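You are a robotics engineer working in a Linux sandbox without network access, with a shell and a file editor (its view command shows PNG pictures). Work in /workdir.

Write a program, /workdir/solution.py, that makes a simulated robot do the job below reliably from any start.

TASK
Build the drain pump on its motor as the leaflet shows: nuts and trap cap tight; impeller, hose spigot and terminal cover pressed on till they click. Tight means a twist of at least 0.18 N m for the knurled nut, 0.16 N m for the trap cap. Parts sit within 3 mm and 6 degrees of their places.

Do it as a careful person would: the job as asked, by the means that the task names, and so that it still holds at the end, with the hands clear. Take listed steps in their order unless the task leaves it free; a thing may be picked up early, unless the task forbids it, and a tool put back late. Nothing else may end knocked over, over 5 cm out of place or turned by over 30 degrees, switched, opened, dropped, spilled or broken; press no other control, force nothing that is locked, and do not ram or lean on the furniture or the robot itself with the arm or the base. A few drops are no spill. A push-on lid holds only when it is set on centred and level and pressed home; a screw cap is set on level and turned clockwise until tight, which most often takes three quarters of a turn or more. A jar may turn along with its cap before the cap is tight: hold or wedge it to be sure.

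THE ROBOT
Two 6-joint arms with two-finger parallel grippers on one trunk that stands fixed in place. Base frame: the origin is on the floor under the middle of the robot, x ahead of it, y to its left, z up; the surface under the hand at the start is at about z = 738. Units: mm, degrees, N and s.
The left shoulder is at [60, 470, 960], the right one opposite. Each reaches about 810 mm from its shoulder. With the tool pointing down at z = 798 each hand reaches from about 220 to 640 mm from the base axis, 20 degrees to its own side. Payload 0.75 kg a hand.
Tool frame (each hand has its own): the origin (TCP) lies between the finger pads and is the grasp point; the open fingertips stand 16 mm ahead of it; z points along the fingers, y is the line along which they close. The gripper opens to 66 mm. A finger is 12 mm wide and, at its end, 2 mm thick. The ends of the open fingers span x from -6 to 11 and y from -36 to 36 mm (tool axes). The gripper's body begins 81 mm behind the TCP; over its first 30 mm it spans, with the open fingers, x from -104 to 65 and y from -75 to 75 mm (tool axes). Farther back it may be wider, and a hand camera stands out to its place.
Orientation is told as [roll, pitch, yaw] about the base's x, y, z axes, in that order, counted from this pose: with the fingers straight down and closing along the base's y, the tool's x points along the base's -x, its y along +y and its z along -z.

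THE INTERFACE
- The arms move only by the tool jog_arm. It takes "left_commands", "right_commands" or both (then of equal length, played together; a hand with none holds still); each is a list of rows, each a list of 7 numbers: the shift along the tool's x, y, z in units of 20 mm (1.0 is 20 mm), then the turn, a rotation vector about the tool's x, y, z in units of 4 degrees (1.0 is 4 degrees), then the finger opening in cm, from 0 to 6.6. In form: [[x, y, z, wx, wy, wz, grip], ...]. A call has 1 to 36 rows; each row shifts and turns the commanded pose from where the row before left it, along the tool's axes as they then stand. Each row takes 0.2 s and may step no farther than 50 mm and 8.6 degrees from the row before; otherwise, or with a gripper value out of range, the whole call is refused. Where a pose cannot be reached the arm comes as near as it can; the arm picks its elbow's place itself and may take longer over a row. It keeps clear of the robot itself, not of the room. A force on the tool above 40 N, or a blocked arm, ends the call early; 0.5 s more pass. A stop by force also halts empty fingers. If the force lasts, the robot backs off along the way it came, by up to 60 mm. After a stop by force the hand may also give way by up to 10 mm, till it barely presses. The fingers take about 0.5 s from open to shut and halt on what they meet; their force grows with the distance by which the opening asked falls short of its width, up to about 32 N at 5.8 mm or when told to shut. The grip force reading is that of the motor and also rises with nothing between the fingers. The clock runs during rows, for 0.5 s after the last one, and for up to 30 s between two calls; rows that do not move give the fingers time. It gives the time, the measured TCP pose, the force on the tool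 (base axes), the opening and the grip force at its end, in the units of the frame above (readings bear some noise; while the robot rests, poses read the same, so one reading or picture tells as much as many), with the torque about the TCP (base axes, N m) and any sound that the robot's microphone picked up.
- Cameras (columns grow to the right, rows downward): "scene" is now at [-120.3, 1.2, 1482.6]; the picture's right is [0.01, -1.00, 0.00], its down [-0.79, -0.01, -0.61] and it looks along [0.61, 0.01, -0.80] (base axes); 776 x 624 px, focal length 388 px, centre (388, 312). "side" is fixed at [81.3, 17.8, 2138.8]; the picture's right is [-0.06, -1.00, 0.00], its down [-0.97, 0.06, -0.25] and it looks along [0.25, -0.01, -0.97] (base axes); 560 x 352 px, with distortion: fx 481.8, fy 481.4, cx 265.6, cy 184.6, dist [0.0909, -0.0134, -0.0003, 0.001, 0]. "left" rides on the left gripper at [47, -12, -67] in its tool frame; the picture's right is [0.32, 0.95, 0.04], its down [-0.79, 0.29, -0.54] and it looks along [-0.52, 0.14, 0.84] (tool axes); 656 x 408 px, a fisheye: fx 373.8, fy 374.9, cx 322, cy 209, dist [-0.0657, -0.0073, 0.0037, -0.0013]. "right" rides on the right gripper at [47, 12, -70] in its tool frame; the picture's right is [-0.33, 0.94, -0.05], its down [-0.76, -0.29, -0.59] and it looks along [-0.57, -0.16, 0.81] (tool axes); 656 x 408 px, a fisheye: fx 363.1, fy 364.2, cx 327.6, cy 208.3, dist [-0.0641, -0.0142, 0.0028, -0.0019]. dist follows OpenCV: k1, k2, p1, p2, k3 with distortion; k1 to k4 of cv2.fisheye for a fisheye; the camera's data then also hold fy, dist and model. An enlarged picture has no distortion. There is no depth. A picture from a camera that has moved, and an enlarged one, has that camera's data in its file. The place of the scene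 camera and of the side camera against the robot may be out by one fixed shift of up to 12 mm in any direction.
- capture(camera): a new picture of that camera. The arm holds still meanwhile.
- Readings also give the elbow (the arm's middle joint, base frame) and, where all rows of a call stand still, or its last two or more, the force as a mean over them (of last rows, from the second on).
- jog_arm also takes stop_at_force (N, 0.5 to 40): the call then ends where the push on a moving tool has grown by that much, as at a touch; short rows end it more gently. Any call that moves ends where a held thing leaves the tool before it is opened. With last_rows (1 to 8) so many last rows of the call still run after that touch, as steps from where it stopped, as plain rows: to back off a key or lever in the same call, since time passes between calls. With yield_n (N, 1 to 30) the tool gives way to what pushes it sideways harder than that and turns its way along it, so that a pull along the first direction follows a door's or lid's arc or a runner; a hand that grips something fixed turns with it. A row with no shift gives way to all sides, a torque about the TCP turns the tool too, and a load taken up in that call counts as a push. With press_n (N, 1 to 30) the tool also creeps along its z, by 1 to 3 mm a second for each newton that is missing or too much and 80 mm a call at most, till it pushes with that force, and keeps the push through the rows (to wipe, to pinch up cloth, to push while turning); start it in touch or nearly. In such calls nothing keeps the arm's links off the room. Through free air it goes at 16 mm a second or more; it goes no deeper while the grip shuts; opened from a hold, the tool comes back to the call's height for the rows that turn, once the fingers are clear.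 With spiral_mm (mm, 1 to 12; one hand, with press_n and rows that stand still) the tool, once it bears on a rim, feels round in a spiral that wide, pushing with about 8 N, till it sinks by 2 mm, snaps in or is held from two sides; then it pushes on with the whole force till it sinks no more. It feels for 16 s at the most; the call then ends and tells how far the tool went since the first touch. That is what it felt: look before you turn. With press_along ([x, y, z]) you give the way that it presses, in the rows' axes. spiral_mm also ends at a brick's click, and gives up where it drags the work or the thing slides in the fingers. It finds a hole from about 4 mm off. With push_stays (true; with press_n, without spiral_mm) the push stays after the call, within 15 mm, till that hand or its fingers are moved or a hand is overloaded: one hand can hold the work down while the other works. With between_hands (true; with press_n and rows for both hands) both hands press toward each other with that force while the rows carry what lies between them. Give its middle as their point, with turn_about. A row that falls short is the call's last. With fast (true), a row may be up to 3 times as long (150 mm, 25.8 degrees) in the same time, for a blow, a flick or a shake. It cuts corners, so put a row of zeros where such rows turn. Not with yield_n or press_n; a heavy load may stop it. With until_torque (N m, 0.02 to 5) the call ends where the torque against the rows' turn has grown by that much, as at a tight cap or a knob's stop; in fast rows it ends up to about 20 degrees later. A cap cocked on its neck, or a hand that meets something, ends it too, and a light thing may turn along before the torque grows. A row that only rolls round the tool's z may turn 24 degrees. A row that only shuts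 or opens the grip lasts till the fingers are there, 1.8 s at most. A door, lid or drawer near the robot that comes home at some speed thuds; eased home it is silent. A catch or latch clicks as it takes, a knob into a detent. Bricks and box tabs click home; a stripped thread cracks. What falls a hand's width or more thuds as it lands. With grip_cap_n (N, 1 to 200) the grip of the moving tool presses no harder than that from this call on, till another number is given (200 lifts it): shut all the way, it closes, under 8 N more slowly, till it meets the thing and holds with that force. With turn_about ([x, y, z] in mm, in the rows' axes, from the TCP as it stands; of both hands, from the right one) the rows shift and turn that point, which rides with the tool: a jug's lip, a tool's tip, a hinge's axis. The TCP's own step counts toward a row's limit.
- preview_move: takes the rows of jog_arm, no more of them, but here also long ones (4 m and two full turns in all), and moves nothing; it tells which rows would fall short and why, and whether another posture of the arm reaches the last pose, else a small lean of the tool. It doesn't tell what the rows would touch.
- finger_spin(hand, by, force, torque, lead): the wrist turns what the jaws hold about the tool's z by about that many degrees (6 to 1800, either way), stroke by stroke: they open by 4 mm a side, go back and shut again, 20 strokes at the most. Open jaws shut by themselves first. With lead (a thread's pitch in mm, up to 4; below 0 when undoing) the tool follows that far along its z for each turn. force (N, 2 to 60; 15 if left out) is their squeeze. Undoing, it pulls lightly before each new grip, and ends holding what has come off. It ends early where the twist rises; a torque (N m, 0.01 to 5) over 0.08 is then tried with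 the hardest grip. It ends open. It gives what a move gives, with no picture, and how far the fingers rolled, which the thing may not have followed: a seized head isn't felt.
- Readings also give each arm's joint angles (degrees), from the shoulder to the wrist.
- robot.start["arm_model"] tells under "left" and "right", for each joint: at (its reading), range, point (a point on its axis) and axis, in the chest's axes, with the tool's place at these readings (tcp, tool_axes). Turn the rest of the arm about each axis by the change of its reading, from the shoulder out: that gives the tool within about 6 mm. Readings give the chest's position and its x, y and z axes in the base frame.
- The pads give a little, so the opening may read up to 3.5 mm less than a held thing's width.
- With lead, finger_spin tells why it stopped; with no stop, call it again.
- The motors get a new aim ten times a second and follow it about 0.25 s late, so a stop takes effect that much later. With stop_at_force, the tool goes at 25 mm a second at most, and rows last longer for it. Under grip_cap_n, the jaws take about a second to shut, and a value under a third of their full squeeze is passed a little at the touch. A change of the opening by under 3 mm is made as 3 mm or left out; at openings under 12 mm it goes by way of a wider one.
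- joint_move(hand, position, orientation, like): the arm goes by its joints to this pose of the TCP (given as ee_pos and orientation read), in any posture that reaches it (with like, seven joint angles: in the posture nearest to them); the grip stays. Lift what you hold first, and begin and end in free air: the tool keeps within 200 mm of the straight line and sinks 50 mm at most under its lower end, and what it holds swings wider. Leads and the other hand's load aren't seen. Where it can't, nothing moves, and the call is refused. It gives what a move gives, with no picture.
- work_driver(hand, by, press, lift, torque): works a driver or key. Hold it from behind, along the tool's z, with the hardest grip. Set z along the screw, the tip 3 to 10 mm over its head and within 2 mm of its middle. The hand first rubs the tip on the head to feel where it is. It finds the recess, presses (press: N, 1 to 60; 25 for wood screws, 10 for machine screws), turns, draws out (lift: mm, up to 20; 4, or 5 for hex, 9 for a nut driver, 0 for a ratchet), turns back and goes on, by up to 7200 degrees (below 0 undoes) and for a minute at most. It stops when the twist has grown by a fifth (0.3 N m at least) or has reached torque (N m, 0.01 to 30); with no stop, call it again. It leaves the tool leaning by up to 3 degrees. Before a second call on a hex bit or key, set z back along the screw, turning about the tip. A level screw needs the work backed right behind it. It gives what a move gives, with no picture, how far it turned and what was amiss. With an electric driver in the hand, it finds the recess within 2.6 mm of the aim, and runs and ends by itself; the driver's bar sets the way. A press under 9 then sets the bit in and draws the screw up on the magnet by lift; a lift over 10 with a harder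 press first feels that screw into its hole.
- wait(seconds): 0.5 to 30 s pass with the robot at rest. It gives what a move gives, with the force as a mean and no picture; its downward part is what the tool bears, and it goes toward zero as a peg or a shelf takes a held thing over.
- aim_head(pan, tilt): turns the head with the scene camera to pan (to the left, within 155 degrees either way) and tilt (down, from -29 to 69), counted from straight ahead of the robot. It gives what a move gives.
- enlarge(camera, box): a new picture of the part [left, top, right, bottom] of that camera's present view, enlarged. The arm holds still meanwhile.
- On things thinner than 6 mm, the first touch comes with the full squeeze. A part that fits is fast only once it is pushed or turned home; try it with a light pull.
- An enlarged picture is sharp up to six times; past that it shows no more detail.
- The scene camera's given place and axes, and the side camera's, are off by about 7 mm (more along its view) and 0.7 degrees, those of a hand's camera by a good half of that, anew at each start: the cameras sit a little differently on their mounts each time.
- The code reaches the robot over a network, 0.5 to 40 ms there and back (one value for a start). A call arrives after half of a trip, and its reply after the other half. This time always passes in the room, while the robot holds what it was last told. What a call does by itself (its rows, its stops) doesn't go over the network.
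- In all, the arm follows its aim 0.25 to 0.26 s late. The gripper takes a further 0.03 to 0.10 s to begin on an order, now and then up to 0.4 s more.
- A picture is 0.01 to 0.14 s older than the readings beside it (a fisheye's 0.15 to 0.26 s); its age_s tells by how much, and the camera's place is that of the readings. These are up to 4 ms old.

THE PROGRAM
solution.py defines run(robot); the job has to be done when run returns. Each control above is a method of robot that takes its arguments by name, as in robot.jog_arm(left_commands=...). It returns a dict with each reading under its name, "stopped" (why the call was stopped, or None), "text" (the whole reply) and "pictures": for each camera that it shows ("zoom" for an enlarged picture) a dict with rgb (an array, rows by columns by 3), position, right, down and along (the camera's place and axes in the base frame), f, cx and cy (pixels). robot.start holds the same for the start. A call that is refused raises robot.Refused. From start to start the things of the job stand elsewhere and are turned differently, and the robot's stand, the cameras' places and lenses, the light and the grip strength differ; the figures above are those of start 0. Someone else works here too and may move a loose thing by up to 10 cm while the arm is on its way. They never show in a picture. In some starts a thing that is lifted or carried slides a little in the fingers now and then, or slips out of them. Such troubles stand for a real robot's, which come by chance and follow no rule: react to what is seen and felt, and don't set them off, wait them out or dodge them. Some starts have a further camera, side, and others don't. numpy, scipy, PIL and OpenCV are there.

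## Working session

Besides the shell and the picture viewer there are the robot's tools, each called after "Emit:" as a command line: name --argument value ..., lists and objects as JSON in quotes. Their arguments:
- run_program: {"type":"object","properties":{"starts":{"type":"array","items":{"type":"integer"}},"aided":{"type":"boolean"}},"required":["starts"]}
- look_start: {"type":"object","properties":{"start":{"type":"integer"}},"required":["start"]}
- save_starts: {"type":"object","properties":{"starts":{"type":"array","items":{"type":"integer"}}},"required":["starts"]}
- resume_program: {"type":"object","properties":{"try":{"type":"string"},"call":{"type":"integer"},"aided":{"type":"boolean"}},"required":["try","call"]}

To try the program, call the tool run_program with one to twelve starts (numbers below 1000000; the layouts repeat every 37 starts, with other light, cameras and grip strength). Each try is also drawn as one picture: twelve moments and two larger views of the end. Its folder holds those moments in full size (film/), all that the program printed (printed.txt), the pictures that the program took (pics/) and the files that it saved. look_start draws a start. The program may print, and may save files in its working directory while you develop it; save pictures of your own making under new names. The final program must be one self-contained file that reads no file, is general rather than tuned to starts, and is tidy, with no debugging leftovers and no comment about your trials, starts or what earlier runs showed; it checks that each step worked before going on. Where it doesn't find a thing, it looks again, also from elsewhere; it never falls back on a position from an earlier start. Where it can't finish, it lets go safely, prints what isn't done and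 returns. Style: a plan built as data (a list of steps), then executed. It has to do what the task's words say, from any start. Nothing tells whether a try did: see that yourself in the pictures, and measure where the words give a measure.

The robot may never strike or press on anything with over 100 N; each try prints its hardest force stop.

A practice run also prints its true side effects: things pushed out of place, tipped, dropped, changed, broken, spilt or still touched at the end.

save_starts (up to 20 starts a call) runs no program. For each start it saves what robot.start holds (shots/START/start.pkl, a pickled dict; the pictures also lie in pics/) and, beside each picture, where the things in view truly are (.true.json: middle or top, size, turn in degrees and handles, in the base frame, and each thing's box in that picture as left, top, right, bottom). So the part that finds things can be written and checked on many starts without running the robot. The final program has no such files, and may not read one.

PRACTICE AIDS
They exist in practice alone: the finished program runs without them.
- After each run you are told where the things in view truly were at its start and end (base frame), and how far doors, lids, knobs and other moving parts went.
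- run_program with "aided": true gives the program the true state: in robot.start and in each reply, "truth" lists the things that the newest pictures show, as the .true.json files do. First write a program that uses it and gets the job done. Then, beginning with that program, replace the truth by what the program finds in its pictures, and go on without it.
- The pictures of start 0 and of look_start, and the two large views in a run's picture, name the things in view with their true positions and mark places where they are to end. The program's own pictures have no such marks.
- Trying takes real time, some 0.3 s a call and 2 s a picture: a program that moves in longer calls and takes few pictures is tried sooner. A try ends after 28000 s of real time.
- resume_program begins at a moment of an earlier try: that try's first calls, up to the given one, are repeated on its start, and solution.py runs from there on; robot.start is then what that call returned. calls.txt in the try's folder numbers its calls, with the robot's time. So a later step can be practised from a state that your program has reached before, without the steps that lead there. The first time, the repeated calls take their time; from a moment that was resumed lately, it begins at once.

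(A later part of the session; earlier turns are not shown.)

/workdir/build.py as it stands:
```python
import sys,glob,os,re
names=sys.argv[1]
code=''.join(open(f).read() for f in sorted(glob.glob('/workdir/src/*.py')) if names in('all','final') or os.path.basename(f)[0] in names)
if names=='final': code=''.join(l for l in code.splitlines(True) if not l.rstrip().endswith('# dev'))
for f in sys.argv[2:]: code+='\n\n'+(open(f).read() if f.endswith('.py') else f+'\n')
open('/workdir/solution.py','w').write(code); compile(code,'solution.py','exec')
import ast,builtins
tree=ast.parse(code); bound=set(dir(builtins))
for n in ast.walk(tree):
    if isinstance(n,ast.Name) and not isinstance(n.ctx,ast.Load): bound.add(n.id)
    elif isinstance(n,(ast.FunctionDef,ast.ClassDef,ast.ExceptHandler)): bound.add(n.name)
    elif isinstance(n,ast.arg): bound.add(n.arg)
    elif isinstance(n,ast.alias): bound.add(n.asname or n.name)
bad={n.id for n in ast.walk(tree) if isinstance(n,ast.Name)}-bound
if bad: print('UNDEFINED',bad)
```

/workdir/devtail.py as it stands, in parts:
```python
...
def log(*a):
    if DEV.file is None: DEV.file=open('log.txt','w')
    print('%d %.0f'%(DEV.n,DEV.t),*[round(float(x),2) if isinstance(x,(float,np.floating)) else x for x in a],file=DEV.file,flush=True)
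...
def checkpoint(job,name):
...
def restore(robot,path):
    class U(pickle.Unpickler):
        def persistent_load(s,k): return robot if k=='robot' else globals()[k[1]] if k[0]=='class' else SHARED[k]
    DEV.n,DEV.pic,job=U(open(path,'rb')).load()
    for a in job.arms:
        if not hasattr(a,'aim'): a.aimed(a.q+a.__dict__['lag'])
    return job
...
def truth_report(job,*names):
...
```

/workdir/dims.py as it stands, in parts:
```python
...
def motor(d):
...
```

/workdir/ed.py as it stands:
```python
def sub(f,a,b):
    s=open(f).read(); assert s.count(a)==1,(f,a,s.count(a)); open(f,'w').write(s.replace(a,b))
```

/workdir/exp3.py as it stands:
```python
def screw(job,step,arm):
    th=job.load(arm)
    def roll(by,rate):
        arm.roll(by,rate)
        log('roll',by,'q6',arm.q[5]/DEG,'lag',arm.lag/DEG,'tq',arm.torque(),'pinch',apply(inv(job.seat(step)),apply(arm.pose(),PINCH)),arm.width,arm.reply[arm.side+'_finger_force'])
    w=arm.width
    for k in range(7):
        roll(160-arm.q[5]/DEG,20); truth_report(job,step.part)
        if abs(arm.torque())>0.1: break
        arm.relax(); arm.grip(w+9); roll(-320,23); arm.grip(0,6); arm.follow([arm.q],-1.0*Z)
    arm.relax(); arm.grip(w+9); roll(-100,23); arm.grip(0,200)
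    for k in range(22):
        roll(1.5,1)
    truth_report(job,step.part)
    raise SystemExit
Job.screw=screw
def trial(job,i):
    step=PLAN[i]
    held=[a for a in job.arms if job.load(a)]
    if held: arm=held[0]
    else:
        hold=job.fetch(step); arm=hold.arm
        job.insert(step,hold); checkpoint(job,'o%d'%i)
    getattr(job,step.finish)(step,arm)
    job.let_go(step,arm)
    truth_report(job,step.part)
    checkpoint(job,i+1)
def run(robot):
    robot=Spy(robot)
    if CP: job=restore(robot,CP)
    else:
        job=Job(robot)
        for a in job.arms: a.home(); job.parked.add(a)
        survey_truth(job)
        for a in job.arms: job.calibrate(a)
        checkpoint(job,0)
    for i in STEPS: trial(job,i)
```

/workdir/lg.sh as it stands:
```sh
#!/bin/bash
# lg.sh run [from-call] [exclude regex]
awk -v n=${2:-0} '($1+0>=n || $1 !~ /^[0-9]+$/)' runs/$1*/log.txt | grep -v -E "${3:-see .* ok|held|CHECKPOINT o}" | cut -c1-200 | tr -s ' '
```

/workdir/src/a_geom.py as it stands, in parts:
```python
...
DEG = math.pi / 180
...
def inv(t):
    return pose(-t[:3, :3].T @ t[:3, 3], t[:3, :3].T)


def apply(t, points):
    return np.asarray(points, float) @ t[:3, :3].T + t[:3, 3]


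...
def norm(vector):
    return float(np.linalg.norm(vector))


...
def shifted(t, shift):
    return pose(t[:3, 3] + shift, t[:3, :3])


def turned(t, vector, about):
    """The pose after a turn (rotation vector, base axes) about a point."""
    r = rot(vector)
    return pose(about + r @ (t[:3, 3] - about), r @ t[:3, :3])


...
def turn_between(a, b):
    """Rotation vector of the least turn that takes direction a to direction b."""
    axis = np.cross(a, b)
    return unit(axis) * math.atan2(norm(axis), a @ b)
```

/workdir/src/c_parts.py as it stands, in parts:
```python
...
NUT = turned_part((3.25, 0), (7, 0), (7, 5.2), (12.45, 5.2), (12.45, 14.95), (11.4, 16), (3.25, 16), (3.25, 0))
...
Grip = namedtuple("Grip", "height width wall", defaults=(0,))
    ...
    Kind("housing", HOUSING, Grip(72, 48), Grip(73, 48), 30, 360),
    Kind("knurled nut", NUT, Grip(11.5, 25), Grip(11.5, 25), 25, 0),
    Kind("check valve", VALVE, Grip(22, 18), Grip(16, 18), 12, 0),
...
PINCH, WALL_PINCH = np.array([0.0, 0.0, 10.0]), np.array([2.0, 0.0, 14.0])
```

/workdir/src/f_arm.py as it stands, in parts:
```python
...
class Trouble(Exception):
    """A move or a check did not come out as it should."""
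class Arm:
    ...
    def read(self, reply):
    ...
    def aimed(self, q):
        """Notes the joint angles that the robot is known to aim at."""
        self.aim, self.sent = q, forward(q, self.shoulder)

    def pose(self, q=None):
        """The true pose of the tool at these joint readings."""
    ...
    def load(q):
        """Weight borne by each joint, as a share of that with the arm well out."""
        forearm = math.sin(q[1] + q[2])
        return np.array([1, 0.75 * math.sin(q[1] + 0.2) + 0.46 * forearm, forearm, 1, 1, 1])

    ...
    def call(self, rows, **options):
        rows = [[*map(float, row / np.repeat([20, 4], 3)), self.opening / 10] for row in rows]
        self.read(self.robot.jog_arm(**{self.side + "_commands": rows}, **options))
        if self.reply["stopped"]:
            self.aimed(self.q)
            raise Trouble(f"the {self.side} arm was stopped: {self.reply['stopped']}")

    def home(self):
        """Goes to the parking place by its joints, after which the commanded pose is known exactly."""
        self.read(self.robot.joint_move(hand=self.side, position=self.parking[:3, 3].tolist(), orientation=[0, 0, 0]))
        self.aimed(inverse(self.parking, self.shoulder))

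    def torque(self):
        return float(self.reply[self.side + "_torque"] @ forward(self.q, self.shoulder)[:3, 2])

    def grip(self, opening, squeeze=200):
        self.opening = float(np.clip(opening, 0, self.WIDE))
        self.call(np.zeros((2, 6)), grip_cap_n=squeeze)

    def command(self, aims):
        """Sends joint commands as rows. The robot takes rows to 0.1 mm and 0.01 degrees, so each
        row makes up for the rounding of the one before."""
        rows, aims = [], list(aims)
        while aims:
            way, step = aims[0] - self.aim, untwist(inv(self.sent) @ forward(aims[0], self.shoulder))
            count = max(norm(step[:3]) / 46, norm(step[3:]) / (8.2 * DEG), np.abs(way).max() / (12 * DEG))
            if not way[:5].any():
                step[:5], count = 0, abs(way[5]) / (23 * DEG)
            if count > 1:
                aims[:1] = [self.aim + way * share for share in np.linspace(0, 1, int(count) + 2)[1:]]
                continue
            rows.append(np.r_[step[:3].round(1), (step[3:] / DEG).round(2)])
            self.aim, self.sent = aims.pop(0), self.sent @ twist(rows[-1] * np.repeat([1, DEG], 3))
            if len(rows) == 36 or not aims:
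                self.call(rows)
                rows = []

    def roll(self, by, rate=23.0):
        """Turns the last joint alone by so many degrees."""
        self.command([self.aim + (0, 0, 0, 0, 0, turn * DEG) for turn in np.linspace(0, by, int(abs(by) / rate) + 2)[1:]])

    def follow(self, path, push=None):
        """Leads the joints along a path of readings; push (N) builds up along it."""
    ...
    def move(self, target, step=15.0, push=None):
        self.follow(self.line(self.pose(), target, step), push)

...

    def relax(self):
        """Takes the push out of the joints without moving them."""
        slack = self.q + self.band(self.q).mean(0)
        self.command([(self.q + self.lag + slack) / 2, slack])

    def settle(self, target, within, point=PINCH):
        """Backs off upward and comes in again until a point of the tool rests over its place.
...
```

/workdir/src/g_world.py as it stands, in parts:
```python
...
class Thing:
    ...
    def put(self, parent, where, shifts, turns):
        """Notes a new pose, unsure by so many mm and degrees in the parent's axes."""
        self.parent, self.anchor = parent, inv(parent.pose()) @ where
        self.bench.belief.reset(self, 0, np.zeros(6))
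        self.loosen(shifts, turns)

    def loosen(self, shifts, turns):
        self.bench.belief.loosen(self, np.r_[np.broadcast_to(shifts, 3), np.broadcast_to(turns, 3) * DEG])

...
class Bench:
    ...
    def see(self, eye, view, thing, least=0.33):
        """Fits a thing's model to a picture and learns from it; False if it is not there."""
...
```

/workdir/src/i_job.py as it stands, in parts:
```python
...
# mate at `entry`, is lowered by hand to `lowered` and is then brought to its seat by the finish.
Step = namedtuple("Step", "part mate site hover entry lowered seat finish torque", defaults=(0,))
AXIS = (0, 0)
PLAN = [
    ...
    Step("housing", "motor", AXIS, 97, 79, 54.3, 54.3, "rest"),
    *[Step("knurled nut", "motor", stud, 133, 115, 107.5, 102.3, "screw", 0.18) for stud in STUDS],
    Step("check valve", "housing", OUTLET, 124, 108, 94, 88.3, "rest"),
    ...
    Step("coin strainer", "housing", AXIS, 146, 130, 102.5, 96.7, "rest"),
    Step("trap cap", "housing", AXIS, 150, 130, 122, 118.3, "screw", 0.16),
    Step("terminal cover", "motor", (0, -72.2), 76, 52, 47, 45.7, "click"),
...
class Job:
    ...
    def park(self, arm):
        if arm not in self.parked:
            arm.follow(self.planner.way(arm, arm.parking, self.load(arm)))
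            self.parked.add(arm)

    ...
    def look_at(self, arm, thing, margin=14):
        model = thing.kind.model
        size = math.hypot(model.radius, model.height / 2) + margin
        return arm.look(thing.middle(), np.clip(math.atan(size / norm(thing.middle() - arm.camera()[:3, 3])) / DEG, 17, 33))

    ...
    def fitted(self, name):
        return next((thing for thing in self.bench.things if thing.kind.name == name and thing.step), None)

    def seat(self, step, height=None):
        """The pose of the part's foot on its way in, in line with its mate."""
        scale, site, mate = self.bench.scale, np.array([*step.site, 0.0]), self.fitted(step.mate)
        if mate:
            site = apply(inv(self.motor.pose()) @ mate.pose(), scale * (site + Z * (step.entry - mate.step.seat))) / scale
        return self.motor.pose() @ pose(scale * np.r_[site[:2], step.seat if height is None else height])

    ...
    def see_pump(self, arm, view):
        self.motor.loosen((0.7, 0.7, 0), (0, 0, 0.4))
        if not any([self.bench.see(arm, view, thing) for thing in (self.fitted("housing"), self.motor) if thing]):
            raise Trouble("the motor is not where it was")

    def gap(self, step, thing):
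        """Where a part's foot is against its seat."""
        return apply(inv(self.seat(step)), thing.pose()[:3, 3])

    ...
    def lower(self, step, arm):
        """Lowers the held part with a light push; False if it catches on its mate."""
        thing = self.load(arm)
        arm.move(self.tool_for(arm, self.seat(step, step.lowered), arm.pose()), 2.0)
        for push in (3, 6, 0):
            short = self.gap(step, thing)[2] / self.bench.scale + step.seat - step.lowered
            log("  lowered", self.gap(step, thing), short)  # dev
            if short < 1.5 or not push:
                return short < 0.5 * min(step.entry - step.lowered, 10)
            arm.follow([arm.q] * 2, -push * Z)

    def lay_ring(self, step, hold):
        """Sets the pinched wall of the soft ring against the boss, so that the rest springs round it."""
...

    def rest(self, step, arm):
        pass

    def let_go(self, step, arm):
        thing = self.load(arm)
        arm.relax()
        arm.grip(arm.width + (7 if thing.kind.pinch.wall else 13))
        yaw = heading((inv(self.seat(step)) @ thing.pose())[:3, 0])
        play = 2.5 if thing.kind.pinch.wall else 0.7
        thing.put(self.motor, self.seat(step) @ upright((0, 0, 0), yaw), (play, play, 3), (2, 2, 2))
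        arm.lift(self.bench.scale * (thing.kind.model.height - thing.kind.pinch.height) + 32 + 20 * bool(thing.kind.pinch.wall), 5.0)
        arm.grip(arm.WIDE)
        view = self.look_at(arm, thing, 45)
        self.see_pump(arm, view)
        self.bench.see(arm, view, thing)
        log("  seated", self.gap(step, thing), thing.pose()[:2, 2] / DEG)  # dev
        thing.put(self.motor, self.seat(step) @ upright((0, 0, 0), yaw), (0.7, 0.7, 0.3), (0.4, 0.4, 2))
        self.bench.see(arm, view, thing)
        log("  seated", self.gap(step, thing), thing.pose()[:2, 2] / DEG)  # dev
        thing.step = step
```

```bash
cd /workdir && python - <<'E'
s=open('exp3.py').read()
b=s.index('Job.screw=screw')
s='''def screw(job,step,arm):
    th=job.load(arm)
    def roll(by,rate=23):
        arm.roll(by,rate)
        log('roll',by,'q6',arm.q[5]/DEG,'lag',arm.lag/DEG,'tq',arm.torque(),'pinch',apply(inv(job.seat(step)),apply(arm.pose(),PINCH)),arm.width,arm.reply[arm.side+'_finger_force'])
    w=arm.width; z=apply(inv(job.seat(step)),apply(arm.pose(),PINCH))[2]
    def regrip(by,sq):
        arm.relax(); arm.grip(w+8)
        for k in range(2):
            T=turned(arm.pose(),turn_between(arm.pose()[:3,2],-Z),apply(arm.pose(),PINCH))
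            miss=apply(job.seat(step),z*Z)-apply(T,PINCH); T=shifted(T,miss)
            if norm(miss)>1.8:
                log('recentre',miss); arm.move(shifted(T,4*Z)); arm.settle(shifted(T,2*Z),1.0); arm.move(T,1.); arm.relax()
            if not k: roll(-by)
        arm.grip(0,sq)
    arm.grip(0,SQ)
    for k in range(9):
        while arm.aim[5]<158*DEG and -arm.torque()<0.1: roll(min(110,160-arm.aim[5]/DEG))
        truth_report(job,step.part)
        if -arm.torque()>=0.1: break
        z=max(z-0.8,th.kind.pinch.height+1); regrip(320,SQ)
    checkpoint(job,'t')
    regrip(min(100,arm.q[5]/DEG+160),200)
    for k in range(16): roll(1.0 if k<10 else 5)
    truth_report(job,step.part)
    arm.relax()
'''+s[b:]
s=s.replace("if CP: job=restore(robot,CP)","if CP:\n        job=restore(robot,CP)\n        if HOME:\n            for a in job.arms: job.park(a); a.home(); a.trim[:]=0")
s+='HOME=False; SQ=7\n'
open('exp3.py','w').write(s)
from ed import sub
sub('src/f_arm.py','self.command([(self.q + self.lag + slack) / 2, slack])','self.command([(self.aim + slack) / 2, slack])')
sub('src/c_parts.py','Grip(11.5, 25), Grip(11.5, 25)','Grip(12.5, 25), Grip(12.5, 25)')
E
grep -n "lag" src/*.py; python build.py all devtail.py exp3.py "CP='/workdir/runs/027_start17/cp/5.pkl'; HOME=True; STEPS=range(5,6); run=guarded(run)"
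```

```text
(no output)
```

Emit:
resume_program --try "027_start17" --call 198 --aided true

```text
start 17: the program ran to its end; ended at 355 s after 33 calls; force stops 0; side effects: dp nut1 is still touched; picture: runs/034_start17/film.png
truly, at the start (base frame, mm): pump motor middle [297.0, 35.0, 808.0], turned 173.0 degrees; magnet rotor middle [524.0, 354.0, 782.0], turned 84.0 degrees; shaft seal middle [433.0, -96.0, 757.0]; gasket ring middle [337.0, 461.0, 753.0]; pump housing middle [409.0, 236.0, 788.0], turned -98.0 degrees; check valve middle [440.0, -11.0, 763.0], turned -73.0 degrees; coin strainer middle [252.0, -145.0, 770.0], turned 173.0 degrees; impeller middle [424.0, -330.0, 761.0], turned -103.0 degrees; knurled nut middle [307.0, 361.0, 758.0], turned -4.0 degrees; knurled nut middle [246.0, 462.0, 758.0], turned 44.0 degrees; knurled nut middle [231.0, -268.0, 758.0], turned 77.0 degrees; hose spigot middle [439.0, -212.0, 766.0], turned -125.0 degrees; trap cap middle [537.0, -256.0, 764.0], turned 62.0 degrees; terminal cover middle [559.0, -148.0, 760.0], turned -122.0 degrees; rotor block middle [285.0, 219.0, 780.0], turned 94.0 degrees
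truly, at the end (base frame, mm): pump motor middle [297.0, 34.0, 808.0], turned 173.0 degrees; shaft seal middle [296.0, 22.0, 808.0]; gasket ring middle [295.0, 22.0, 808.0]; pump housing middle [288.0, 10.0, 844.0], turned 173.0 degrees; check valve middle [440.0, -11.0, 763.0], turned -73.0 degrees; coin strainer middle [252.0, -145.0, 770.0], turned 173.0 degrees; impeller middle [295.0, 22.0, 832.0], turned -118.0 degrees; knurled nut middle [287.0, -39.0, 868.0], turned -94.0 degrees; knurled nut middle [246.0, 462.0, 758.0], turned 44.0 degrees; knurled nut middle [231.0, -268.0, 758.0], turned 77.0 degrees; hose spigot middle [439.0, -212.0, 766.0], turned -125.0 degrees; trap cap middle [537.0, -256.0, 764.0], turned 62.0 degrees; terminal cover middle [559.0, -148.0, 760.0], turned -122.0 degrees; rotor block middle [285.0, 219.0, 780.0], turned 94.0 degrees; leaflet middle [716.0, 52.0, 892.0], turned -87.0 degrees
EXC Trouble('the left arm was stopped: stopped in row 2 (left hand): the held thing left the tool; the commanded pose is now the measured one')
```

```bash
cd /workdir && ./lg.sh 034
```

```text
201 311 pick knurled nut left (0, 0, Grip(height=12.5, width=25, wall=0))
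207 319 settle 2 [ 0.01 0.69 -0.35] [-0.21 -0.05 0.02 -0.29 0.08 0.06]
208 320 at [ 0.31 -0.68 0.95]
209 322 width 24.6 25.66 22.0
215 332 settle 1 [ 0.73 -0.61 0.91] [-0.09 -0.06 0.26 -0.13 -0.02 0.05]
227 350 settle 8 [ 0.96 0.88 -1.52] [ 0.07 0.19 -0.16 -0.16 0.11 -0.04]
228 352 lowered [-0.37 -0.34 7.16] 1.78
229 353 lowered [-0.37 -0.34 7.06] 1.68
230 354 lowered [-0.47 0.06 5.64] 0.3
231 355 Traceback (most recent call last):
 File "solution.py", line 1280, in trial
 getattr(job,step.finish)(step,arm)
 ~~~~~~~~~~~~~~~~~~~~~~~~^^^^^^^^^^
 File "solution.py", line 1261, in screw
 arm.grip(0,SQ)
 ~~~~~~~~^^^^^^
 File "solution.py", line 619, in grip
 self.call(np.zeros((2, 6)), grip_cap_n=squeeze)
 ~~~~~~~~~^^^^^^^^^^^^^^^^^^^^^^^^^^^^^^^^^^^^^^
 File "solution.py", line 607, in call
 raise Trouble(f"the {self.side} arm was stopped: {self.reply['stopped']}")
```

```bash
cd /workdir && sed -i 's/^    arm.grip(0,SQ)$/    regrip(arm.aim[5]\/DEG+160,SQ)/' exp3.py && python build.py all devtail.py exp3.py "CP='/workdir/runs/034_start17/cp/o5.pkl'; STEPS=range(5,6); run=guarded(run)"
```

```text
(no output)
```

Emit:
resume_program --try "034_start17" --call 230 --aided true

```text
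start 17: the program ran to its end; ended at 524 s after 140 calls; force stops 0; side effects: none; picture: runs/035_start17/film.png
truly, at the start (base frame, mm): pump motor middle [297.0, 35.0, 808.0], turned 173.0 degrees; magnet rotor middle [524.0, 354.0, 782.0], turned 84.0 degrees; shaft seal middle [433.0, -96.0, 757.0]; gasket ring middle [337.0, 461.0, 753.0]; pump housing middle [409.0, 236.0, 788.0], turned -98.0 degrees; check valve middle [440.0, -11.0, 763.0], turned -73.0 degrees; coin strainer middle [252.0, -145.0, 770.0], turned 173.0 degrees; impeller middle [424.0, -330.0, 761.0], turned -103.0 degrees; knurled nut middle [307.0, 361.0, 758.0], turned -4.0 degrees; knurled nut middle [246.0, 462.0, 758.0], turned 44.0 degrees; knurled nut middle [231.0, -268.0, 758.0], turned 77.0 degrees; hose spigot middle [439.0, -212.0, 766.0], turned -125.0 degrees; trap cap middle [537.0, -256.0, 764.0], turned 62.0 degrees; terminal cover middle [559.0, -148.0, 760.0], turned -122.0 degrees; rotor block middle [285.0, 219.0, 780.0], turned 94.0 degrees
truly, at the end (base frame, mm): pump motor middle [294.0, 36.0, 808.0], turned 171.0 degrees; shaft seal middle [291.0, 25.0, 808.0]; gasket ring middle [291.0, 23.0, 808.0]; pump housing middle [284.0, 12.0, 844.0], turned 171.0 degrees; check valve middle [440.0, -11.0, 763.0], turned -73.0 degrees; coin strainer middle [252.0, -145.0, 770.0], turned 173.0 degrees; impeller middle [292.0, 24.0, 832.0], turned -121.0 degrees; knurled nut middle [282.0, -37.0, 862.0], turned -53.0 degrees; knurled nut middle [246.0, 462.0, 758.0], turned 44.0 degrees; knurled nut middle [231.0, -268.0, 758.0], turned 77.0 degrees; hose spigot middle [439.0, -212.0, 766.0], turned -125.0 degrees; trap cap middle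 [537.0, -256.0, 764.0], turned 62.0 degrees; terminal cover middle [559.0, -148.0, 760.0], turned -122.0 degrees; rotor block middle [285.0, 219.0, 780.0], turned 94.0 degrees; leaflet middle [716.0, 52.0, 892.0], turned -87.0 degrees
EXC Trouble('the motor is not where it was')
```

```bash
cd /workdir && ./lg.sh 035
```

```text
233 358 roll -195.14 q6 -159.45 lag [ 0.03 -1.49 -0.27 -0.05 -0.13 -0.57] tq 0.01 pinch [-0.75 0.14 18.99] 32.6 0.0
233 358 recentre [-0.73 0.23 -1.97]
235 361 settle 1 [-0.11 -0.14 -2.51] [ 0.07 0.01 -0.14 -0.15 0.14 -0.06]
239 366 roll 110 q6 -50.1 lag [ 0.05 -1.33 -0.59 -0.11 -0.39 0.49] tq -0.06 pinch [ 1.25 -2.24 19.41] 24.4 6.4
240 367 roll 110 q6 59.42 lag [ 0.17 -1.21 -0.79 0.11 0.08 0.97] tq -0.02 pinch [ 2.41 -0.4 19.42] 24.4 6.5
241 369 roll 99.61 q6 159.53 lag [ 0.01 -1.31 -0.65 -0.1 -0.05 0.47] tq -0.03 pinch [ 0.43 -1.6 19.2 ] 24.4 6.6
242 369 TRUTH knurled nut [ -0.9 59. 117.8] foot [109.1 125.6] tilt 1 yaw -56.0 motor [297.0, 34.0, 810.0] 173.0
244 371 recentre [-0.16 -2.07 -3.99]
249 378 settle 4 [ 0.09 1.27 -1.93] [ 0.19 -0.38 0.24 -0.22 -0.45 0.14]
252 383 roll -320 q6 -160.25 lag [ 0.07 -1.83 -0.54 -0.11 0.18 -0.64] tq -0.0 pinch [-2.52 3.05 17.28] 32.6 0.1
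252 383 recentre [-2.1 3.35 -1.07]
253 384 settle 0 [0.21 0.05 0.68] [ 0.19 -0.38 0.24 -0.22 -0.45 0.14]
257 389 roll 110 q6 -51.12 lag [ 0.02 -1.76 -0.09 -0.07 -0.37 0.99] tq -0.03 pinch [-0.81 1.73 18.88] 25.1 7.5
258 391 roll 110 q6 59.18 lag [-0.07 -1.8 -0.02 -0.13 -0.36 0.68] tq -0.04 pinch [-1.88 1.39 18.87] 25.1 8.1
259 392 roll 100.13 q6 159.06 lag [-0.08 -1.74 -0.16 -0.03 -0.01 0.94] tq -0.03 pinch [-2.01 2.24 18.67] 25.1 7.6
260 392 TRUTH knurled nut [ -0.1 60.1 113.9] foot [106.1 121.7] tilt 0 yaw -15.0 motor [297.0, 33.0, 808.0] 173.0
262 394 recentre [-1.2 3.22 -2.97]
263 395 settle 0 [0.63 0.16 1.47] [ 0.19 -0.38 0.24 -0.22 -0.45 0.14]
266 401 roll -320 q6 -159.95 lag [ 0. -1.8 -0.66 0.01 0. -0.74] tq 0.0 pinch [-1.48 0.16 14.36] 33.0 0.0
266 401 recentre [-1.45 0.35 1.05]
269 405 settle 2 [-1.04 -0.39 0.86] [ 0.15 0.15 -0.7 -0.2 0.53 0.15]
273 410 roll 110 q6 -50.84 lag [ 0.09 -1.55 -0.29 0.05 0.03 0.77] tq -0.03 pinch [ 0.09 1.34 17.29] 24.9 7.8
274 412 roll 110 q6 59.17 lag [ 0.25 -1.5 -0.39 0.41 0.03 0.76] tq 0.0 pinch [ 2.71 2.51 17.33] 24.9 8.1
275 413 roll 100.07 q6 159.76 lag [ 0.11 -1.53 -0.59 0.19 0.05 0.24] tq -0.07 pinch [ 1.33 0.68 15.9 ] 24.6 8.1
276 413 TRUTH knurled nut [ -0.1 60.1 112.9] foot [105.2 120.7] tilt 0 yaw 28.0 motor [297.0, 33.0, 808.0] 173.0
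278 415 recentre [ 1.83 0.6 -1.31]
280 418 settle 1 [ 0.63 -0.04 -1.78] [ 0.05 -0.2 -0.25 -0.12 0.19 0.11]
283 423 roll -320 q6 -159.45 lag [ 0.05 -1.7 -0.51 -0.03 0.18 -0.74] tq -0.0 pinch [-1.17 0.95 14.37] 32.8 0.0
285 426 roll 110 q6 -51.07 lag [ 0.07 -1.62 -0.68 0.07 0.43 0.88] tq -0.02 pinch [-0.85 1.53 14.28] 24.6 8.8
286 427 roll 110 q6 59.09 lag [ 0.16 -1.57 -0.75 0.26 0.31 0.72] tq -0.04 pinch [ 0.78 1.74 14.41] 24.6 8.7
287 429 roll 100.19 q6 159.22 lag [ 0.1 -1.7 -0.49 0.16 -0.08 0.78] tq -0.05 pinch [ 0.21 0.81 14.5 ] 24.6 8.7
288 429 TRUTH knurled nut [ 0. 59.1 112.9] foot [105.2 120.7] tilt 0 yaw 67.0 motor [297.0, 33.0, 809.0] 173.0
290 431 recentre [-0.7 1.08 -2.09]
294 437 settle 3 [-0.24 1.05 -1.52] [ 0.14 -0.16 -0.27 -0.2 0.19 0.23]
297 442 roll -320 q6 -159.74 lag [ 0.03 -1.76 -0.06 0.03 -0.27 -0.87] tq -0.06 pinch [-0.04 0.53 14.41] 32.6 0.1
299 445 roll 110 q6 -50.95 lag [ 0.03 -1.69 -0.21 0.1 0.12 0.34] tq -0.03 pinch [-0.28 1.46 14.31] 25.3 5.8
300 446 roll 110 q6 58.57 lag [ 0.25 -1.64 -0.41 0.23 0.37 0.83] tq -0.02 pinch [ 1.85 2.88 13.82] 25.3 5.2
301 448 roll 100.61 q6 159.31 lag [ 0.18 -1.78 -0.2 0.13 -0.26 0.69] tq -0.05 pinch [ 1.85 0.97 13.53] 25.3 5.7
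302 448 TRUTH knurled nut [ -0.1 60.1 111. ] foot [103.2 119.8] tilt 0 yaw 108.0 motor [296.0, 33.0, 808.0] 173.0
305 453 roll -320 q6 -159.92 lag [ 0.01 -1.62 -0.51 -0.06 0.11 -0.66] tq -0.0 pinch [ 1.19 1.21 15.03] 32.3 0.0
305 453 recentre [ 1.34 1.05 -1.53]
308 457 settle 2 [-0.92 0.69 1.3 ] [ 0.14 -0.11 0.02 -0.18 -0.04 0.23]
312 462 roll 110 q6 -50.71 lag [ 0.05 -1.68 -0.28 -0.03 0.44 0.9 ] tq -0.02 pinch [-0.34 1.49 15.08] 24.4 7.1
313 464 roll 110 q6 59.44 lag [ 0.29 -1.66 -0.35 0.52 0.33 0.75] tq -0.06 pinch [ 3.77 3.17 14.85] 24.4 7.1
314 466 roll 99.81 q6 159.26 lag [ 0.29 -1.58 -0.53 0.06 -0.13 0.74] tq -0.04 pinch [ 3.54 0.28 14.72] 24.4 7.1
315 466 TRUTH knurled nut [ -0.4 60.2 110. ] foot [102.2 118.8] tilt 0 yaw 153.0 motor [296.0, 33.0, 808.0] 172.0
317 467 recentre [ 2.76 -0.06 -3.13]
325 480 settle 7 [ 0.22 -0.42 0.99] [-0.06 0.03 -0.15 -0.07 0.18 -0.01]
328 486 roll -320 q6 -159.51 lag [-0.03 -1.63 -0.4 0.02 -0.18 -0.83] tq -0.05 pinch [-1.13 -0.81 14.77] 32.6 0.1
328 486 recentre [-1.22 -0.66 -1.27]
330 488 settle 1 [-0.6 -0.47 0.6 ] [-0.05 0.03 -0.12 -0.04 0.15 -0.03]
334 493 roll 110 q6 -50.8 lag [ 0.14 -1.63 -0.54 0.03 0.23 0.97] tq -0.03 pinch [ 0.67 0.64 14.06] 25.1 7.5
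335 495 roll 110 q6 58.97 lag [ 0.26 -1.66 -0.29 0.4 -0.1 1.2 ] tq -0.12 pinch [ 2.91 1.76 15.02] 25.3 8.7
336 495 TRUTH knurled nut [ -0.4 60.2 110. ] foot [102.2 117.8] tilt 0 yaw -31.0 motor [295.0, 34.0, 808.0] 172.0
336 495 CHECKPOINT t call 336
338 497 recentre [ 3.41 1.47 -1.51]
339 498 settle 0 [-0.68 -0.32 1.69] [-0.05 0.03 -0.12 -0.04 0.15 -0.03]
342 501 roll -100 q6 -40.04 lag [-0.04 -1.69 -0.4 -0.01 -0.05 -0.71] tq -0.02 pinch [ 0.81 0.61 15.49] 33.0 0.1
342 501 recentre [ 0.89 0.5 -1.99]
343 502 settle 0 [-0.18 0.46 0.87] [-0.05 0.03 -0.12 -0.04 0.15 -0.03]
347 506 roll 1.0 q6 -39.69 lag [ 0.03 -1.68 -0.07 0.19 -0.39 0.7 ] tq -0.16 pinch [ 0.63 0.66 15.61] 24.2 33.3
348 507 roll 1.0 q6 -38.79 lag [ 0.03 -1.68 -0.07 0.19 -0.37 0.8 ] tq -0.18 pinch [ 0.62 0.77 15.61] 24.2 32.5
349 508 roll 1.0 q6 -37.89 lag [ 0.03 -1.65 -0.13 0.2 -0.31 0.89] tq -0.22 pinch [ 0.62 0.77 15.51] 24.2 33.0
350 508 roll 1.0 q6 -36.99 lag [ 0.03 -1.66 -0.13 0.21 -0.28 1. ] tq -0.25 pinch [ 0.6 0.88 15.51] 24.2 32.6
351 509 roll 1.0 q6 -36.09 lag [ 0.03 -1.63 -0.18 0.21 -0.24 1.09] tq -0.2 pinch [ 0.6 0.88 15.51] 24.2 33.3
352 510 roll 1.0 q6 -34.79 lag [ 0.03 -1.65 -0.15 0.23 -0.2 0.8 ] tq -0.26 pinch [ 0.57 1.09 15.41] 24.2 32.7
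353 510 roll 1.0 q6 -34.2 lag [ 0.02 -1.61 -0.34 0.17 0.04 1.2 ] tq -0.22 pinch [ 0.25 1.06 14.89] 24.2 32.9
354 511 roll 1.0 q6 -33.08 lag [ 0.01 -1.46 -0.61 0.21 0.34 1.09] tq -0.24 pinch [ 0.23 1.18 14.89] 24.2 33.2
355 512 roll 1.0 q6 -31.78 lag [ 0.02 -1.45 -0.54 0.25 0.06 0.78] tq -0.23 pinch [ 0.72 0.72 15.4 ] 24.2 32.8
356 513 roll 1.0 q6 -31.13 lag [ 0.05 -1.47 -0.5 0.17 0.01 1.13] tq -0.26 pinch [ 0.81 0.71 15.4 ] 24.2 33.2
357 513 roll 5 q6 -26.46 lag [ 0.11 -1.48 -0.44 0.27 -0.23 1.46] tq -0.33 pinch [ 1.86 0.63 15.61] 24.2 32.8
358 514 roll 5 q6 -21.63 lag [ 0.09 -1.43 -0.61 0.4 0.06 1.63] tq -0.37 pinch [ 1.91 1.08 15.22] 24.2 33.0
359 515 roll 5 q6 -16.81 lag [ 0.15 -1.38 -0.73 0.28 0.1 1.81] tq -0.44 pinch [ 2.22 0.9 15.01] 24.2 32.6
360 516 roll 5 q6 -11.62 lag [ 0.17 -1.42 -0.63 0.31 0.26 1.63] tq -0.34 pinch [ 1.96 1.91 15.21] 24.4 33.6
361 516 roll 5 q6 -6.24 lag [ 0.2 -1.39 -0.63 0.42 0.07 1.24] tq -0.23 pinch [ 2.93 1.72 15.53] 24.4 33.5
362 517 roll 5 q6 -1.19 lag [ 0.25 -1.56 -0.22 0.38 -0.06 1.19] tq -0.21 pinch [ 2.67 2.8 16.03] 24.2 33.3
363 517 TRUTH knurled nut [ 0.4 59.5 111. ] foot [102.2 118.8] tilt 0 yaw -53.0 motor [294.0, 36.0, 809.0] 171.0
370 524 see 36 housing NO 0.57 588 [ 3.8 -1.1 -0.6 0.1 -0. -2.3]
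370 524 see 36 motor NO 0.56 260 [ 3.7 -0.8 -1.2 0.4 0.3 -1.8]
370 524 Traceback (most recent call last):
 File "solution.py", line 1296, in run
 for i in STEPS: trial(job,i)
 ~~~~~^^^^^^^
 File "solution.py", line 1281, in trial
 job.let_go(step,arm)
 ~~~~~~~~~~^^^^^^^^^^
 File "solution.py", line 1167, in let_go
 self.see_pump(arm, view)
 ~~~~~~~~~~~~~^^^^^^^^^^^
 File "solution.py", line 1094, in see_pump
 raise Trouble("the motor is not where it was")
<run_path>.Trouble: the motor is not where it was
```

```bash
cd /workdir
python - <<'E'
from ed import sub
f='src/f_arm.py'
sub(f,'''            self.aimed(self.q)
            raise Trouble(f"the {self.side} arm was stopped: {self.reply['stopped']}")
''','''            self.aimed(self.q)
            self.exact = False
            if "until_torque" not in options:
                raise Trouble(f"the {self.side} arm was {self.reply['stopped']}")
''')
sub(f,'''    def command(self, aims):''','''    def command(self, aims, **options):''')
sub(f,'''                self.call(rows)
''','''                self.call(rows, **options)
''')
sub(f,'''    def roll(self, by, rate=23.0):
        """Turns the last joint alone by so many degrees."""
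        self.command([self.aim + (0, 0, 0, 0, 0, turn * DEG) for turn in np.linspace(0, by, int(abs(by) / rate) + 2)[1:]])
''','''    def roll(self, by, rate=23.0, **options):
        """Turns the last joint alone by so many degrees."""
        self.command([self.aim + (0, 0, 0, 0, 0, turn * DEG) for turn in np.linspace(0, by, int(abs(by) / rate) + 2)[1:]], **options)
''')
sub(f,'''    def relax(self):''','''    def press(self, force):
        self.follow([self.q] * 2, -force * Z)

    def relax(self):''')
s=open('exp3.py').read()
b=s.index('Job.screw=screw')
s='''def screw(job,step,arm):
    th=job.load(arm)
    def roll(by,rate=23,**o):
        arm.roll(by,rate,**o)
        log('roll',by,'q6',arm.q[5]/DEG,'tq',arm.torque(),'pinch',apply(inv(job.seat(step)),apply(arm.pose(),PINCH)),arm.width,arm.reply[arm.side+'_finger_force'])
    w=arm.width
    def regrip():
        arm.relax(); arm.grip(w+8)
        if th.parent is arm: th.put(job.motor,job.seat(step,step.lowered),(.4,.4,2),(1,1,.1))
        th.loosen((.1,.1,1),0)
        for k in range(2):
            view=job.look_at(arm,th,45); job.motor.loosen((1.5,1.5,0),(0,0,1)); job.see_pump(arm,view); job.bench.see(arm,view,th)
            T=turned(arm.pose(),turn_between(arm.pose()[:3,2],-Z),apply(arm.pose(),PINCH))
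            miss=apply(job.seat(step),(job.gap(step,th)[2]+th.kind.pinch.height)*Z)-apply(T,PINCH); T=shifted(T,miss)
            log('gap',job.gap(step,th),'miss',miss)
            if norm(miss*(1,1,.5))>(1.3 if k else 2.5):
                arm.move(shifted(T,3*Z)); arm.settle(T,1.0)
            if not k: roll(-160-arm.aim[5]/DEG)
        arm.grip(0,th.kind.squeeze)
    for k in range(11):
        arm.press(1.5)
        roll(160-arm.aim[5]/DEG,18,until_torque=0.1)
        truth_report(job,step.part)
        if arm.reply['stopped'] and -arm.torque()>.08: break
        if arm.aim[5]>140*DEG: regrip()
    arm.press(5)
    for k in range(16):
        roll(3)
        if -arm.torque()>.4: break
    truth_report(job,step.part)
    job.motor.loosen((1.5,1.5,0),(0,0,1))
'''+s[b:]
open('exp3.py','w').write(s)
E
python build.py all devtail.py exp3.py "CP='/workdir/runs/034_start17/cp/o5.pkl'; STEPS=range(5,7); run=guarded(run)"
```

```text
(no output)
```

Emit:
resume_program --try "034_start17" --call 230 --aided true

```text
start 17: the program ran to its end; ended at 471 s after 94 calls; force stops 0; side effects: the hand isn't clear of dp nut1; picture: runs/036_start17/film.png
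truly, at the start (base frame, mm): pump motor middle [297.0, 35.0, 808.0], turned 173.0 degrees; magnet rotor middle [524.0, 354.0, 782.0], turned 84.0 degrees; shaft seal middle [433.0, -96.0, 757.0]; gasket ring middle [337.0, 461.0, 753.0]; pump housing middle [409.0, 236.0, 788.0], turned -98.0 degrees; check valve middle [440.0, -11.0, 763.0], turned -73.0 degrees; coin strainer middle [252.0, -145.0, 770.0], turned 173.0 degrees; impeller middle [424.0, -330.0, 761.0], turned -103.0 degrees; knurled nut middle [307.0, 361.0, 758.0], turned -4.0 degrees; knurled nut middle [246.0, 462.0, 758.0], turned 44.0 degrees; knurled nut middle [231.0, -268.0, 758.0], turned 77.0 degrees; hose spigot middle [439.0, -212.0, 766.0], turned -125.0 degrees; trap cap middle [537.0, -256.0, 764.0], turned 62.0 degrees; terminal cover middle [559.0, -148.0, 760.0], turned -122.0 degrees; rotor block middle [285.0, 219.0, 780.0], turned 94.0 degrees
truly, at the end (base frame, mm): pump motor middle [300.0, 34.0, 808.0], turned 175.0 degrees; shaft seal middle [300.0, 22.0, 808.0]; pump housing middle [292.0, 9.0, 844.0], turned 175.0 degrees; check valve middle [440.0, -11.0, 763.0], turned -73.0 degrees; coin strainer middle [252.0, -145.0, 770.0], turned 173.0 degrees; impeller middle [299.0, 21.0, 832.0], turned -117.0 degrees; knurled nut middle [293.0, -40.0, 862.0], turned -46.0 degrees; knurled nut middle [246.0, 462.0, 758.0], turned 44.0 degrees; knurled nut middle [231.0, -268.0, 758.0], turned 77.0 degrees; hose spigot middle [439.0, -212.0, 766.0], turned -125.0 degrees; trap cap middle [537.0, -256.0, 764.0], turned 62.0 degrees; terminal cover middle [559.0, -148.0, 760.0], turned -122.0 degrees; rotor block middle [285.0, 219.0, 780.0], turned 94.0 degrees; leaflet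 middle [716.0, 52.0, 892.0], turned -87.0 degrees
EXC Trouble('the left arm was stopped in row 1 (left hand): the held thing left the tool; the commanded pose is now the measured one')
```

```bash
cd /workdir && ./lg.sh 036 0 "see .* ok|held|CHECKPOINT o" | cut -c1-170
```

```text
232 358 roll 124.86 q6 159.5 tq -0.05 pinch [-0.68 0.27 16.68] 24.6 22.8
233 358 TRUTH knurled nut [ -0.1 60.1 115.9] foot [107.1 123.7] tilt 0 yaw 139.0 motor [297.0, 35.0, 808.0] 173.0
237 361 gap [-0.04 0.15 6.07] miss [-0.63 0.23 2.16]
238 364 roll -319.48 q6 -159.35 tq -0.02 pinch [-1.05 0.82 18.02] 32.6 0.0
240 366 gap [-0.05 0.21 6.12] miss [-1.08 1.29 1.47]
242 368 settle 1 [ 0.24 0.85 -0.51] [-0.01 0.16 -0.15 -0.11 0.05 -0.12]
245 376 roll 319.42 q6 159.29 tq -0.03 pinch [ 0.37 -0.49 16.98] 24.2 22.3
246 376 TRUTH knurled nut [ -0.1 60.1 114.9] foot [106.1 122.7] tilt 0 yaw -179.0 motor [297.0, 35.0, 808.0] 173.0
250 379 gap [-0.06 0.24 5.44] miss [ 1.02 0.27 -0.22]
251 382 roll -319.23 q6 -159.53 tq -0.0 pinch [ 1.14 -0.22 16.96] 33.0 0.0
253 384 gap [-0.07 0.27 5.35] miss [ 0.49 -0.55 0.96]
256 390 roll 320.0 q6 159.22 tq -0.05 pinch [ 1.91 -0.53 16.16] 24.4 22.2
257 390 TRUTH knurled nut [ -0.1 60.1 113.9] foot [106.1 121.7] tilt 0 yaw -139.0 motor [296.0, 35.0, 808.0] 173.0
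261 394 gap [-0.07 0.31 4.69] miss [ 1.21 -0.02 1.09]
262 397 roll -319.16 q6 -159.37 tq -0.03 pinch [-0.05 1.28 18.82] 32.3 0.0
264 398 gap [-0.04 0.32 4.57] miss [ 0.13 1.14 -1.75]
266 401 settle 1 [-0.65 -0.03 -1.2 ] [ 0.01 0.15 -0.19 -0.11 0.09 -0.09]
269 410 roll 319.84 q6 159.69 tq -0.05 pinch [-0.14 0.12 14.39] 24.6 21.8
270 410 TRUTH knurled nut [ -0.1 60.1 112.9] foot [105.2 120.7] tilt 0 yaw -98.0 motor [296.0, 35.0, 808.0] 173.0
274 413 gap [-0.03 0.34 3.76] miss [-0.33 0.46 1.89]
275 416 roll -319.65 q6 -159.49 tq -0.01 pinch [-0.27 0.43 14.26] 32.6 0.1
277 418 gap [-0. 0.36 3.63] miss [-0.38 0.23 1.72]
280 424 roll 320.0 q6 159.52 tq -0.05 pinch [-0.27 0.09 13.5 ] 24.0 22.5
281 424 TRUTH knurled nut [ -0.1 60.1 112. ] foot [104.2 119.8] tilt 0 yaw -57.0 motor [296.0, 35.0, 808.0] 173.0
285 427 gap [-0.01 0.36 2.65] miss [-0.31 0.09 1.39]
286 431 roll -319.47 q6 -159.35 tq 0.0 pinch [-0.21 0.79 13.96] 33.0 0.1
288 432 gap [-0.02 0.37 2.59] miss [-0.15 0.49 1.17]
291 438 roll 319.98 q6 159.38 tq -0.02 pinch [-0.27 0.28 13.06] 24.4 22.7
292 438 TRUTH knurled nut [ -0.1 60.1 111. ] foot [103.2 118.8] tilt 0 yaw -17.0 motor [296.0, 35.0, 808.0] 173.0
296 442 gap [-0.04 0.34 1.7 ] miss [0.48 0.53 1.36]
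297 445 roll -319.34 q6 -159.33 tq 0.01 pinch [ 0.34 0.28 12.04] 32.6 0.0
299 446 gap [-0.03 0.35 1.69] miss [-0.02 0.56 2.09]
302 453 roll 320.0 q6 159.36 tq -0.05 pinch [-0.31 0.27 11.46] 24.4 22.1
303 453 TRUTH knurled nut [ -0.1 60.1 110. ] foot [102.2 117.8] tilt 0 yaw 25.0 motor [296.0, 35.0, 808.0] 173.0
307 456 gap [-0.06 0.33 0.71] miss [-0.56 0.27 2.06]
308 460 roll -319.32 q6 -159.55 tq 0.07 pinch [ 0.92 -0.15 10.74] 32.6 0.0
310 461 gap [-0.03 0.33 0.68] miss [ 0.24 -0.04 2.54]
313 465 ! jog_arm {'stopped': 'stopped in row 6 (left hand): the torque grew by the amount asked; the commanded pose is now the measured one', 'stopped in row 6 (left han
313 465 roll 320.0 q6 -93.79 tq 0.34 pinch [ 1.58 0.81 10.45] 24.2 23.1
314 465 TRUTH knurled nut [ -0.1 60.1 110. ] foot [102.2 117.8] tilt 0 yaw -49.0 motor [296.0, 35.0, 808.0] 173.0
316 467 ! jog_arm {'stopped': 'stopped in row 2 (left hand): the torque grew by the amount asked; the commanded pose is now the measured one', 'stopped in row 2 (left han
316 467 roll 253.79 q6 -89.16 tq 0.27 pinch [ 2.51 1.54 10.37] 24.2 23.1
317 467 TRUTH knurled nut [ 0.9 60.2 110. ] foot [102.2 117.8] tilt 0 yaw -48.0 motor [297.0, 35.0, 808.0] 173.0
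319 468 ! jog_arm {'stopped': 'stopped in row 2 (left hand): the torque grew by the amount asked; the commanded pose is now the measured one', 'stopped in row 2 (left han
319 468 roll 249.16 q6 -86.28 tq 0.26 pinch [ 4.81 2.86 10.3 ] 23.5 21.3
320 468 TRUTH knurled nut [ 0.9 60.2 110. ] foot [102.2 117.8] tilt 0 yaw -48.0 motor [297.0, 35.0, 808.0] 173.0
322 470 ! jog_arm {'stopped': 'stopped in row 3 (left hand): the torque grew by the amount asked; the commanded pose is now the measured one', 'stopped in row 3 (left han
322 470 roll 246.28 q6 -79.06 tq 0.0 pinch [ 9.9 6.82 10.26] 14.3 1.3
323 470 TRUTH knurled nut [ -0.8 59.9 110. ] foot [102.2 117.8] tilt 0 yaw -46.0 motor [299.0, 34.0, 808.0] 174.0
324 471 Traceback (most recent call last):
 File "solution.py", line 676, in press
 self.follow([self.q] * 2, -force * Z)
 ~~~~~~~~~~~^^^^^^^^^^^^^^^^^^^^^^^^^^
 File "solution.py", line 657, in follow
 self.command(aims)
 ~~~~~~~~~~~~^^^^^^
 File "solution.py", line 638, in command
 self.call(rows, **options)
 ~~~~~~~~~^^^^^^^^^^^^^^^^^
 File "solution.py", line 609, in call
 raise Trouble(f"the {self.side} arm was {self.reply['stopped']}")
```

```bash
cd /workdir
python - <<'E'
from ed import sub
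f='src/f_arm.py'
sub(f,'''            self.exact = False
            if "until_torque" not in options:
                raise Trouble''','''            raise Trouble''')
sub(f,'''    def command(self, aims, **options):''','''    def command(self, aims):''')
sub(f,'''                self.call(rows, **options)
''','''                self.call(rows)
''')
sub(f,'''    def roll(self, by, rate=23.0, **options):
        """Turns the last joint alone by so many degrees."""
        self.command([self.aim + (0, 0, 0, 0, 0, turn * DEG) for turn in np.linspace(0, by, int(abs(by) / rate) + 2)[1:]], **options)
''','''    def roll(self, by):
        """Turns the last joint alone by so many degrees."""
        self.command([self.aim + (0, 0, 0, 0, 0, by * DEG)])
''')
sub(f,'''    def torque(self):
        return float(''','''    def torque(self):
        """The torque that resists a clockwise roll."""
        return -float(''')
f='src/i_job.py'
sub(f,'''    def rest(self, step, arm):
''','''    def screw(self, step, arm):
        """Runs the part down stroke by stroke, then turns it in small steps until the wrist feels it tight."""
        thing, idle = self.load(arm), []
        for stroke in range(12):
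            if stroke or arm.aim[5] > 100 * DEG:
                self.regrip(step, arm, thing)
            arm.press(2)
            free = min(360 * (self.gap(step, thing)[2] - 1.3) / step.pitch, STROKE - arm.aim[5] / DEG)
            if free > 20 and thing.kind.model is NUT:
                arm.roll(free)
                idle.append(arm.torque())
            firm = []
            while arm.aim[5] < (STROKE - 4) * DEG and len(firm) < 14:
                arm.roll(min(3.5 if firm else 14, STROKE - arm.aim[5] / DEG))
                twist_now = arm.torque() - np.median(idle + [0.04, 0.04])
                firm = firm + [twist_now] if twist_now > 0.055 else []
                idle += [] if firm else [arm.torque()]
                if firm: log("  twist", arm.q[5] / DEG, twist_now, apply(inv(self.seat(step)) @ arm.pose(), PINCH))  # dev
                if len(firm) > 1 and np.mean(firm[-2:]) > step.torque + 0.075:
                    return
        raise Trouble(f"the {step.part} does not get tight")

    def regrip(self, step, arm, thing):
        """Opens the fingers, winds the wrist back and takes the part again, in line with its thread."""
        arm.relax()
        arm.grip(arm.width + 8)
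        if thing.parent is arm:
            thing.put(self.motor, self.seat(step) @ pose(Z * self.gap(step, thing)[2]), (0.6, 0.6, 1.5), (1.5, 1.5, 0.1))
        thing.loosen((0.2, 0.2, 1.5 * step.pitch), (0.5, 0.5, 0))
        for within in (2.5, 1.4):
            view = self.look_at(arm, thing, 45)
            self.see_pump(arm, view)
            if not self.bench.see(arm, view, thing):
                raise Trouble(f"the {step.part} is not on its thread")
            tool = turned(arm.pose(), turn_between(arm.pose()[:3, 2], -Z), apply(arm.pose(), PINCH))
            miss = apply(self.seat(step), Z * (self.gap(step, thing)[2] + thing.kind.pinch.height)) - apply(tool, PINCH)
            log("  regrip", self.gap(step, thing), thing.pose()[:2, 2] / DEG, miss)  # dev
            if norm(miss * (1, 1, 0.55)) > within:
                arm.move(shifted(tool, miss + 3 * Z))
                arm.settle(shifted(tool, miss), 1.0)
            if within > 2:
                arm.roll(-STROKE - arm.aim[5] / DEG)
        arm.grip(0)
        if abs(arm.width + 1 - thing.kind.pinch.width * self.bench.scale) > 3:
            raise Trouble(f"the fingers did not close on the {step.part}")

    def rest(self, step, arm):
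''')
sub(f,'seat finish torque", defaults=(0,))\nAXIS = (0, 0)','seat finish torque pitch", defaults=(0, 0))\nAXIS, STROKE = (0, 0), 160')
sub(f,'"screw", 0.18)','"screw", 0.18, 1.0)')
sub(f,'"screw", 0.16)','"screw", 0.16, 3.0)')
sub(f,'''    def let_go(self, step, arm):
        thing = self.load(arm)
''','''    def let_go(self, step, arm, thing):
''')
sub(f,"arm.follow([arm.q] * 2, -push * Z)\n\n    def lay","arm.press(push)\n\n    def lay")
sub(f,"arm.follow([arm.q] * 2, -push * Z)","arm.press(push)")
sub(f,'''        self.motor.loosen((0.7, 0.7, 0), (0, 0, 0.4))
        if not any([self.bench.see(arm, view, thing) for thing in (self.fitted("housing"), self.motor) if thing]):
            raise Trouble("the motor is not where it was")
''','''        for play in (0.7, 5):
            self.motor.loosen((play, play, 0), (0, 0, 0.6 * play))
            if any([self.bench.see(arm, view, thing) for thing in (self.fitted("housing"), self.motor) if thing]):
                return
        raise Trouble("the motor is not where it was")
''')
s=open('exp3.py').read()
s=s[s.index('def trial'):].replace("    getattr(job,step.finish)","    th=job.load(arm); getattr(job,step.finish)").replace("let_go(step,arm)","let_go(step,arm,th)")
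open('exp3.py','w').write(s)
E
python build.py all devtail.py exp3.py "CP='/workdir/runs/034_start17/cp/o5.pkl'; STEPS=range(5,13); run=guarded(run)"
```

```text
(no output)
```

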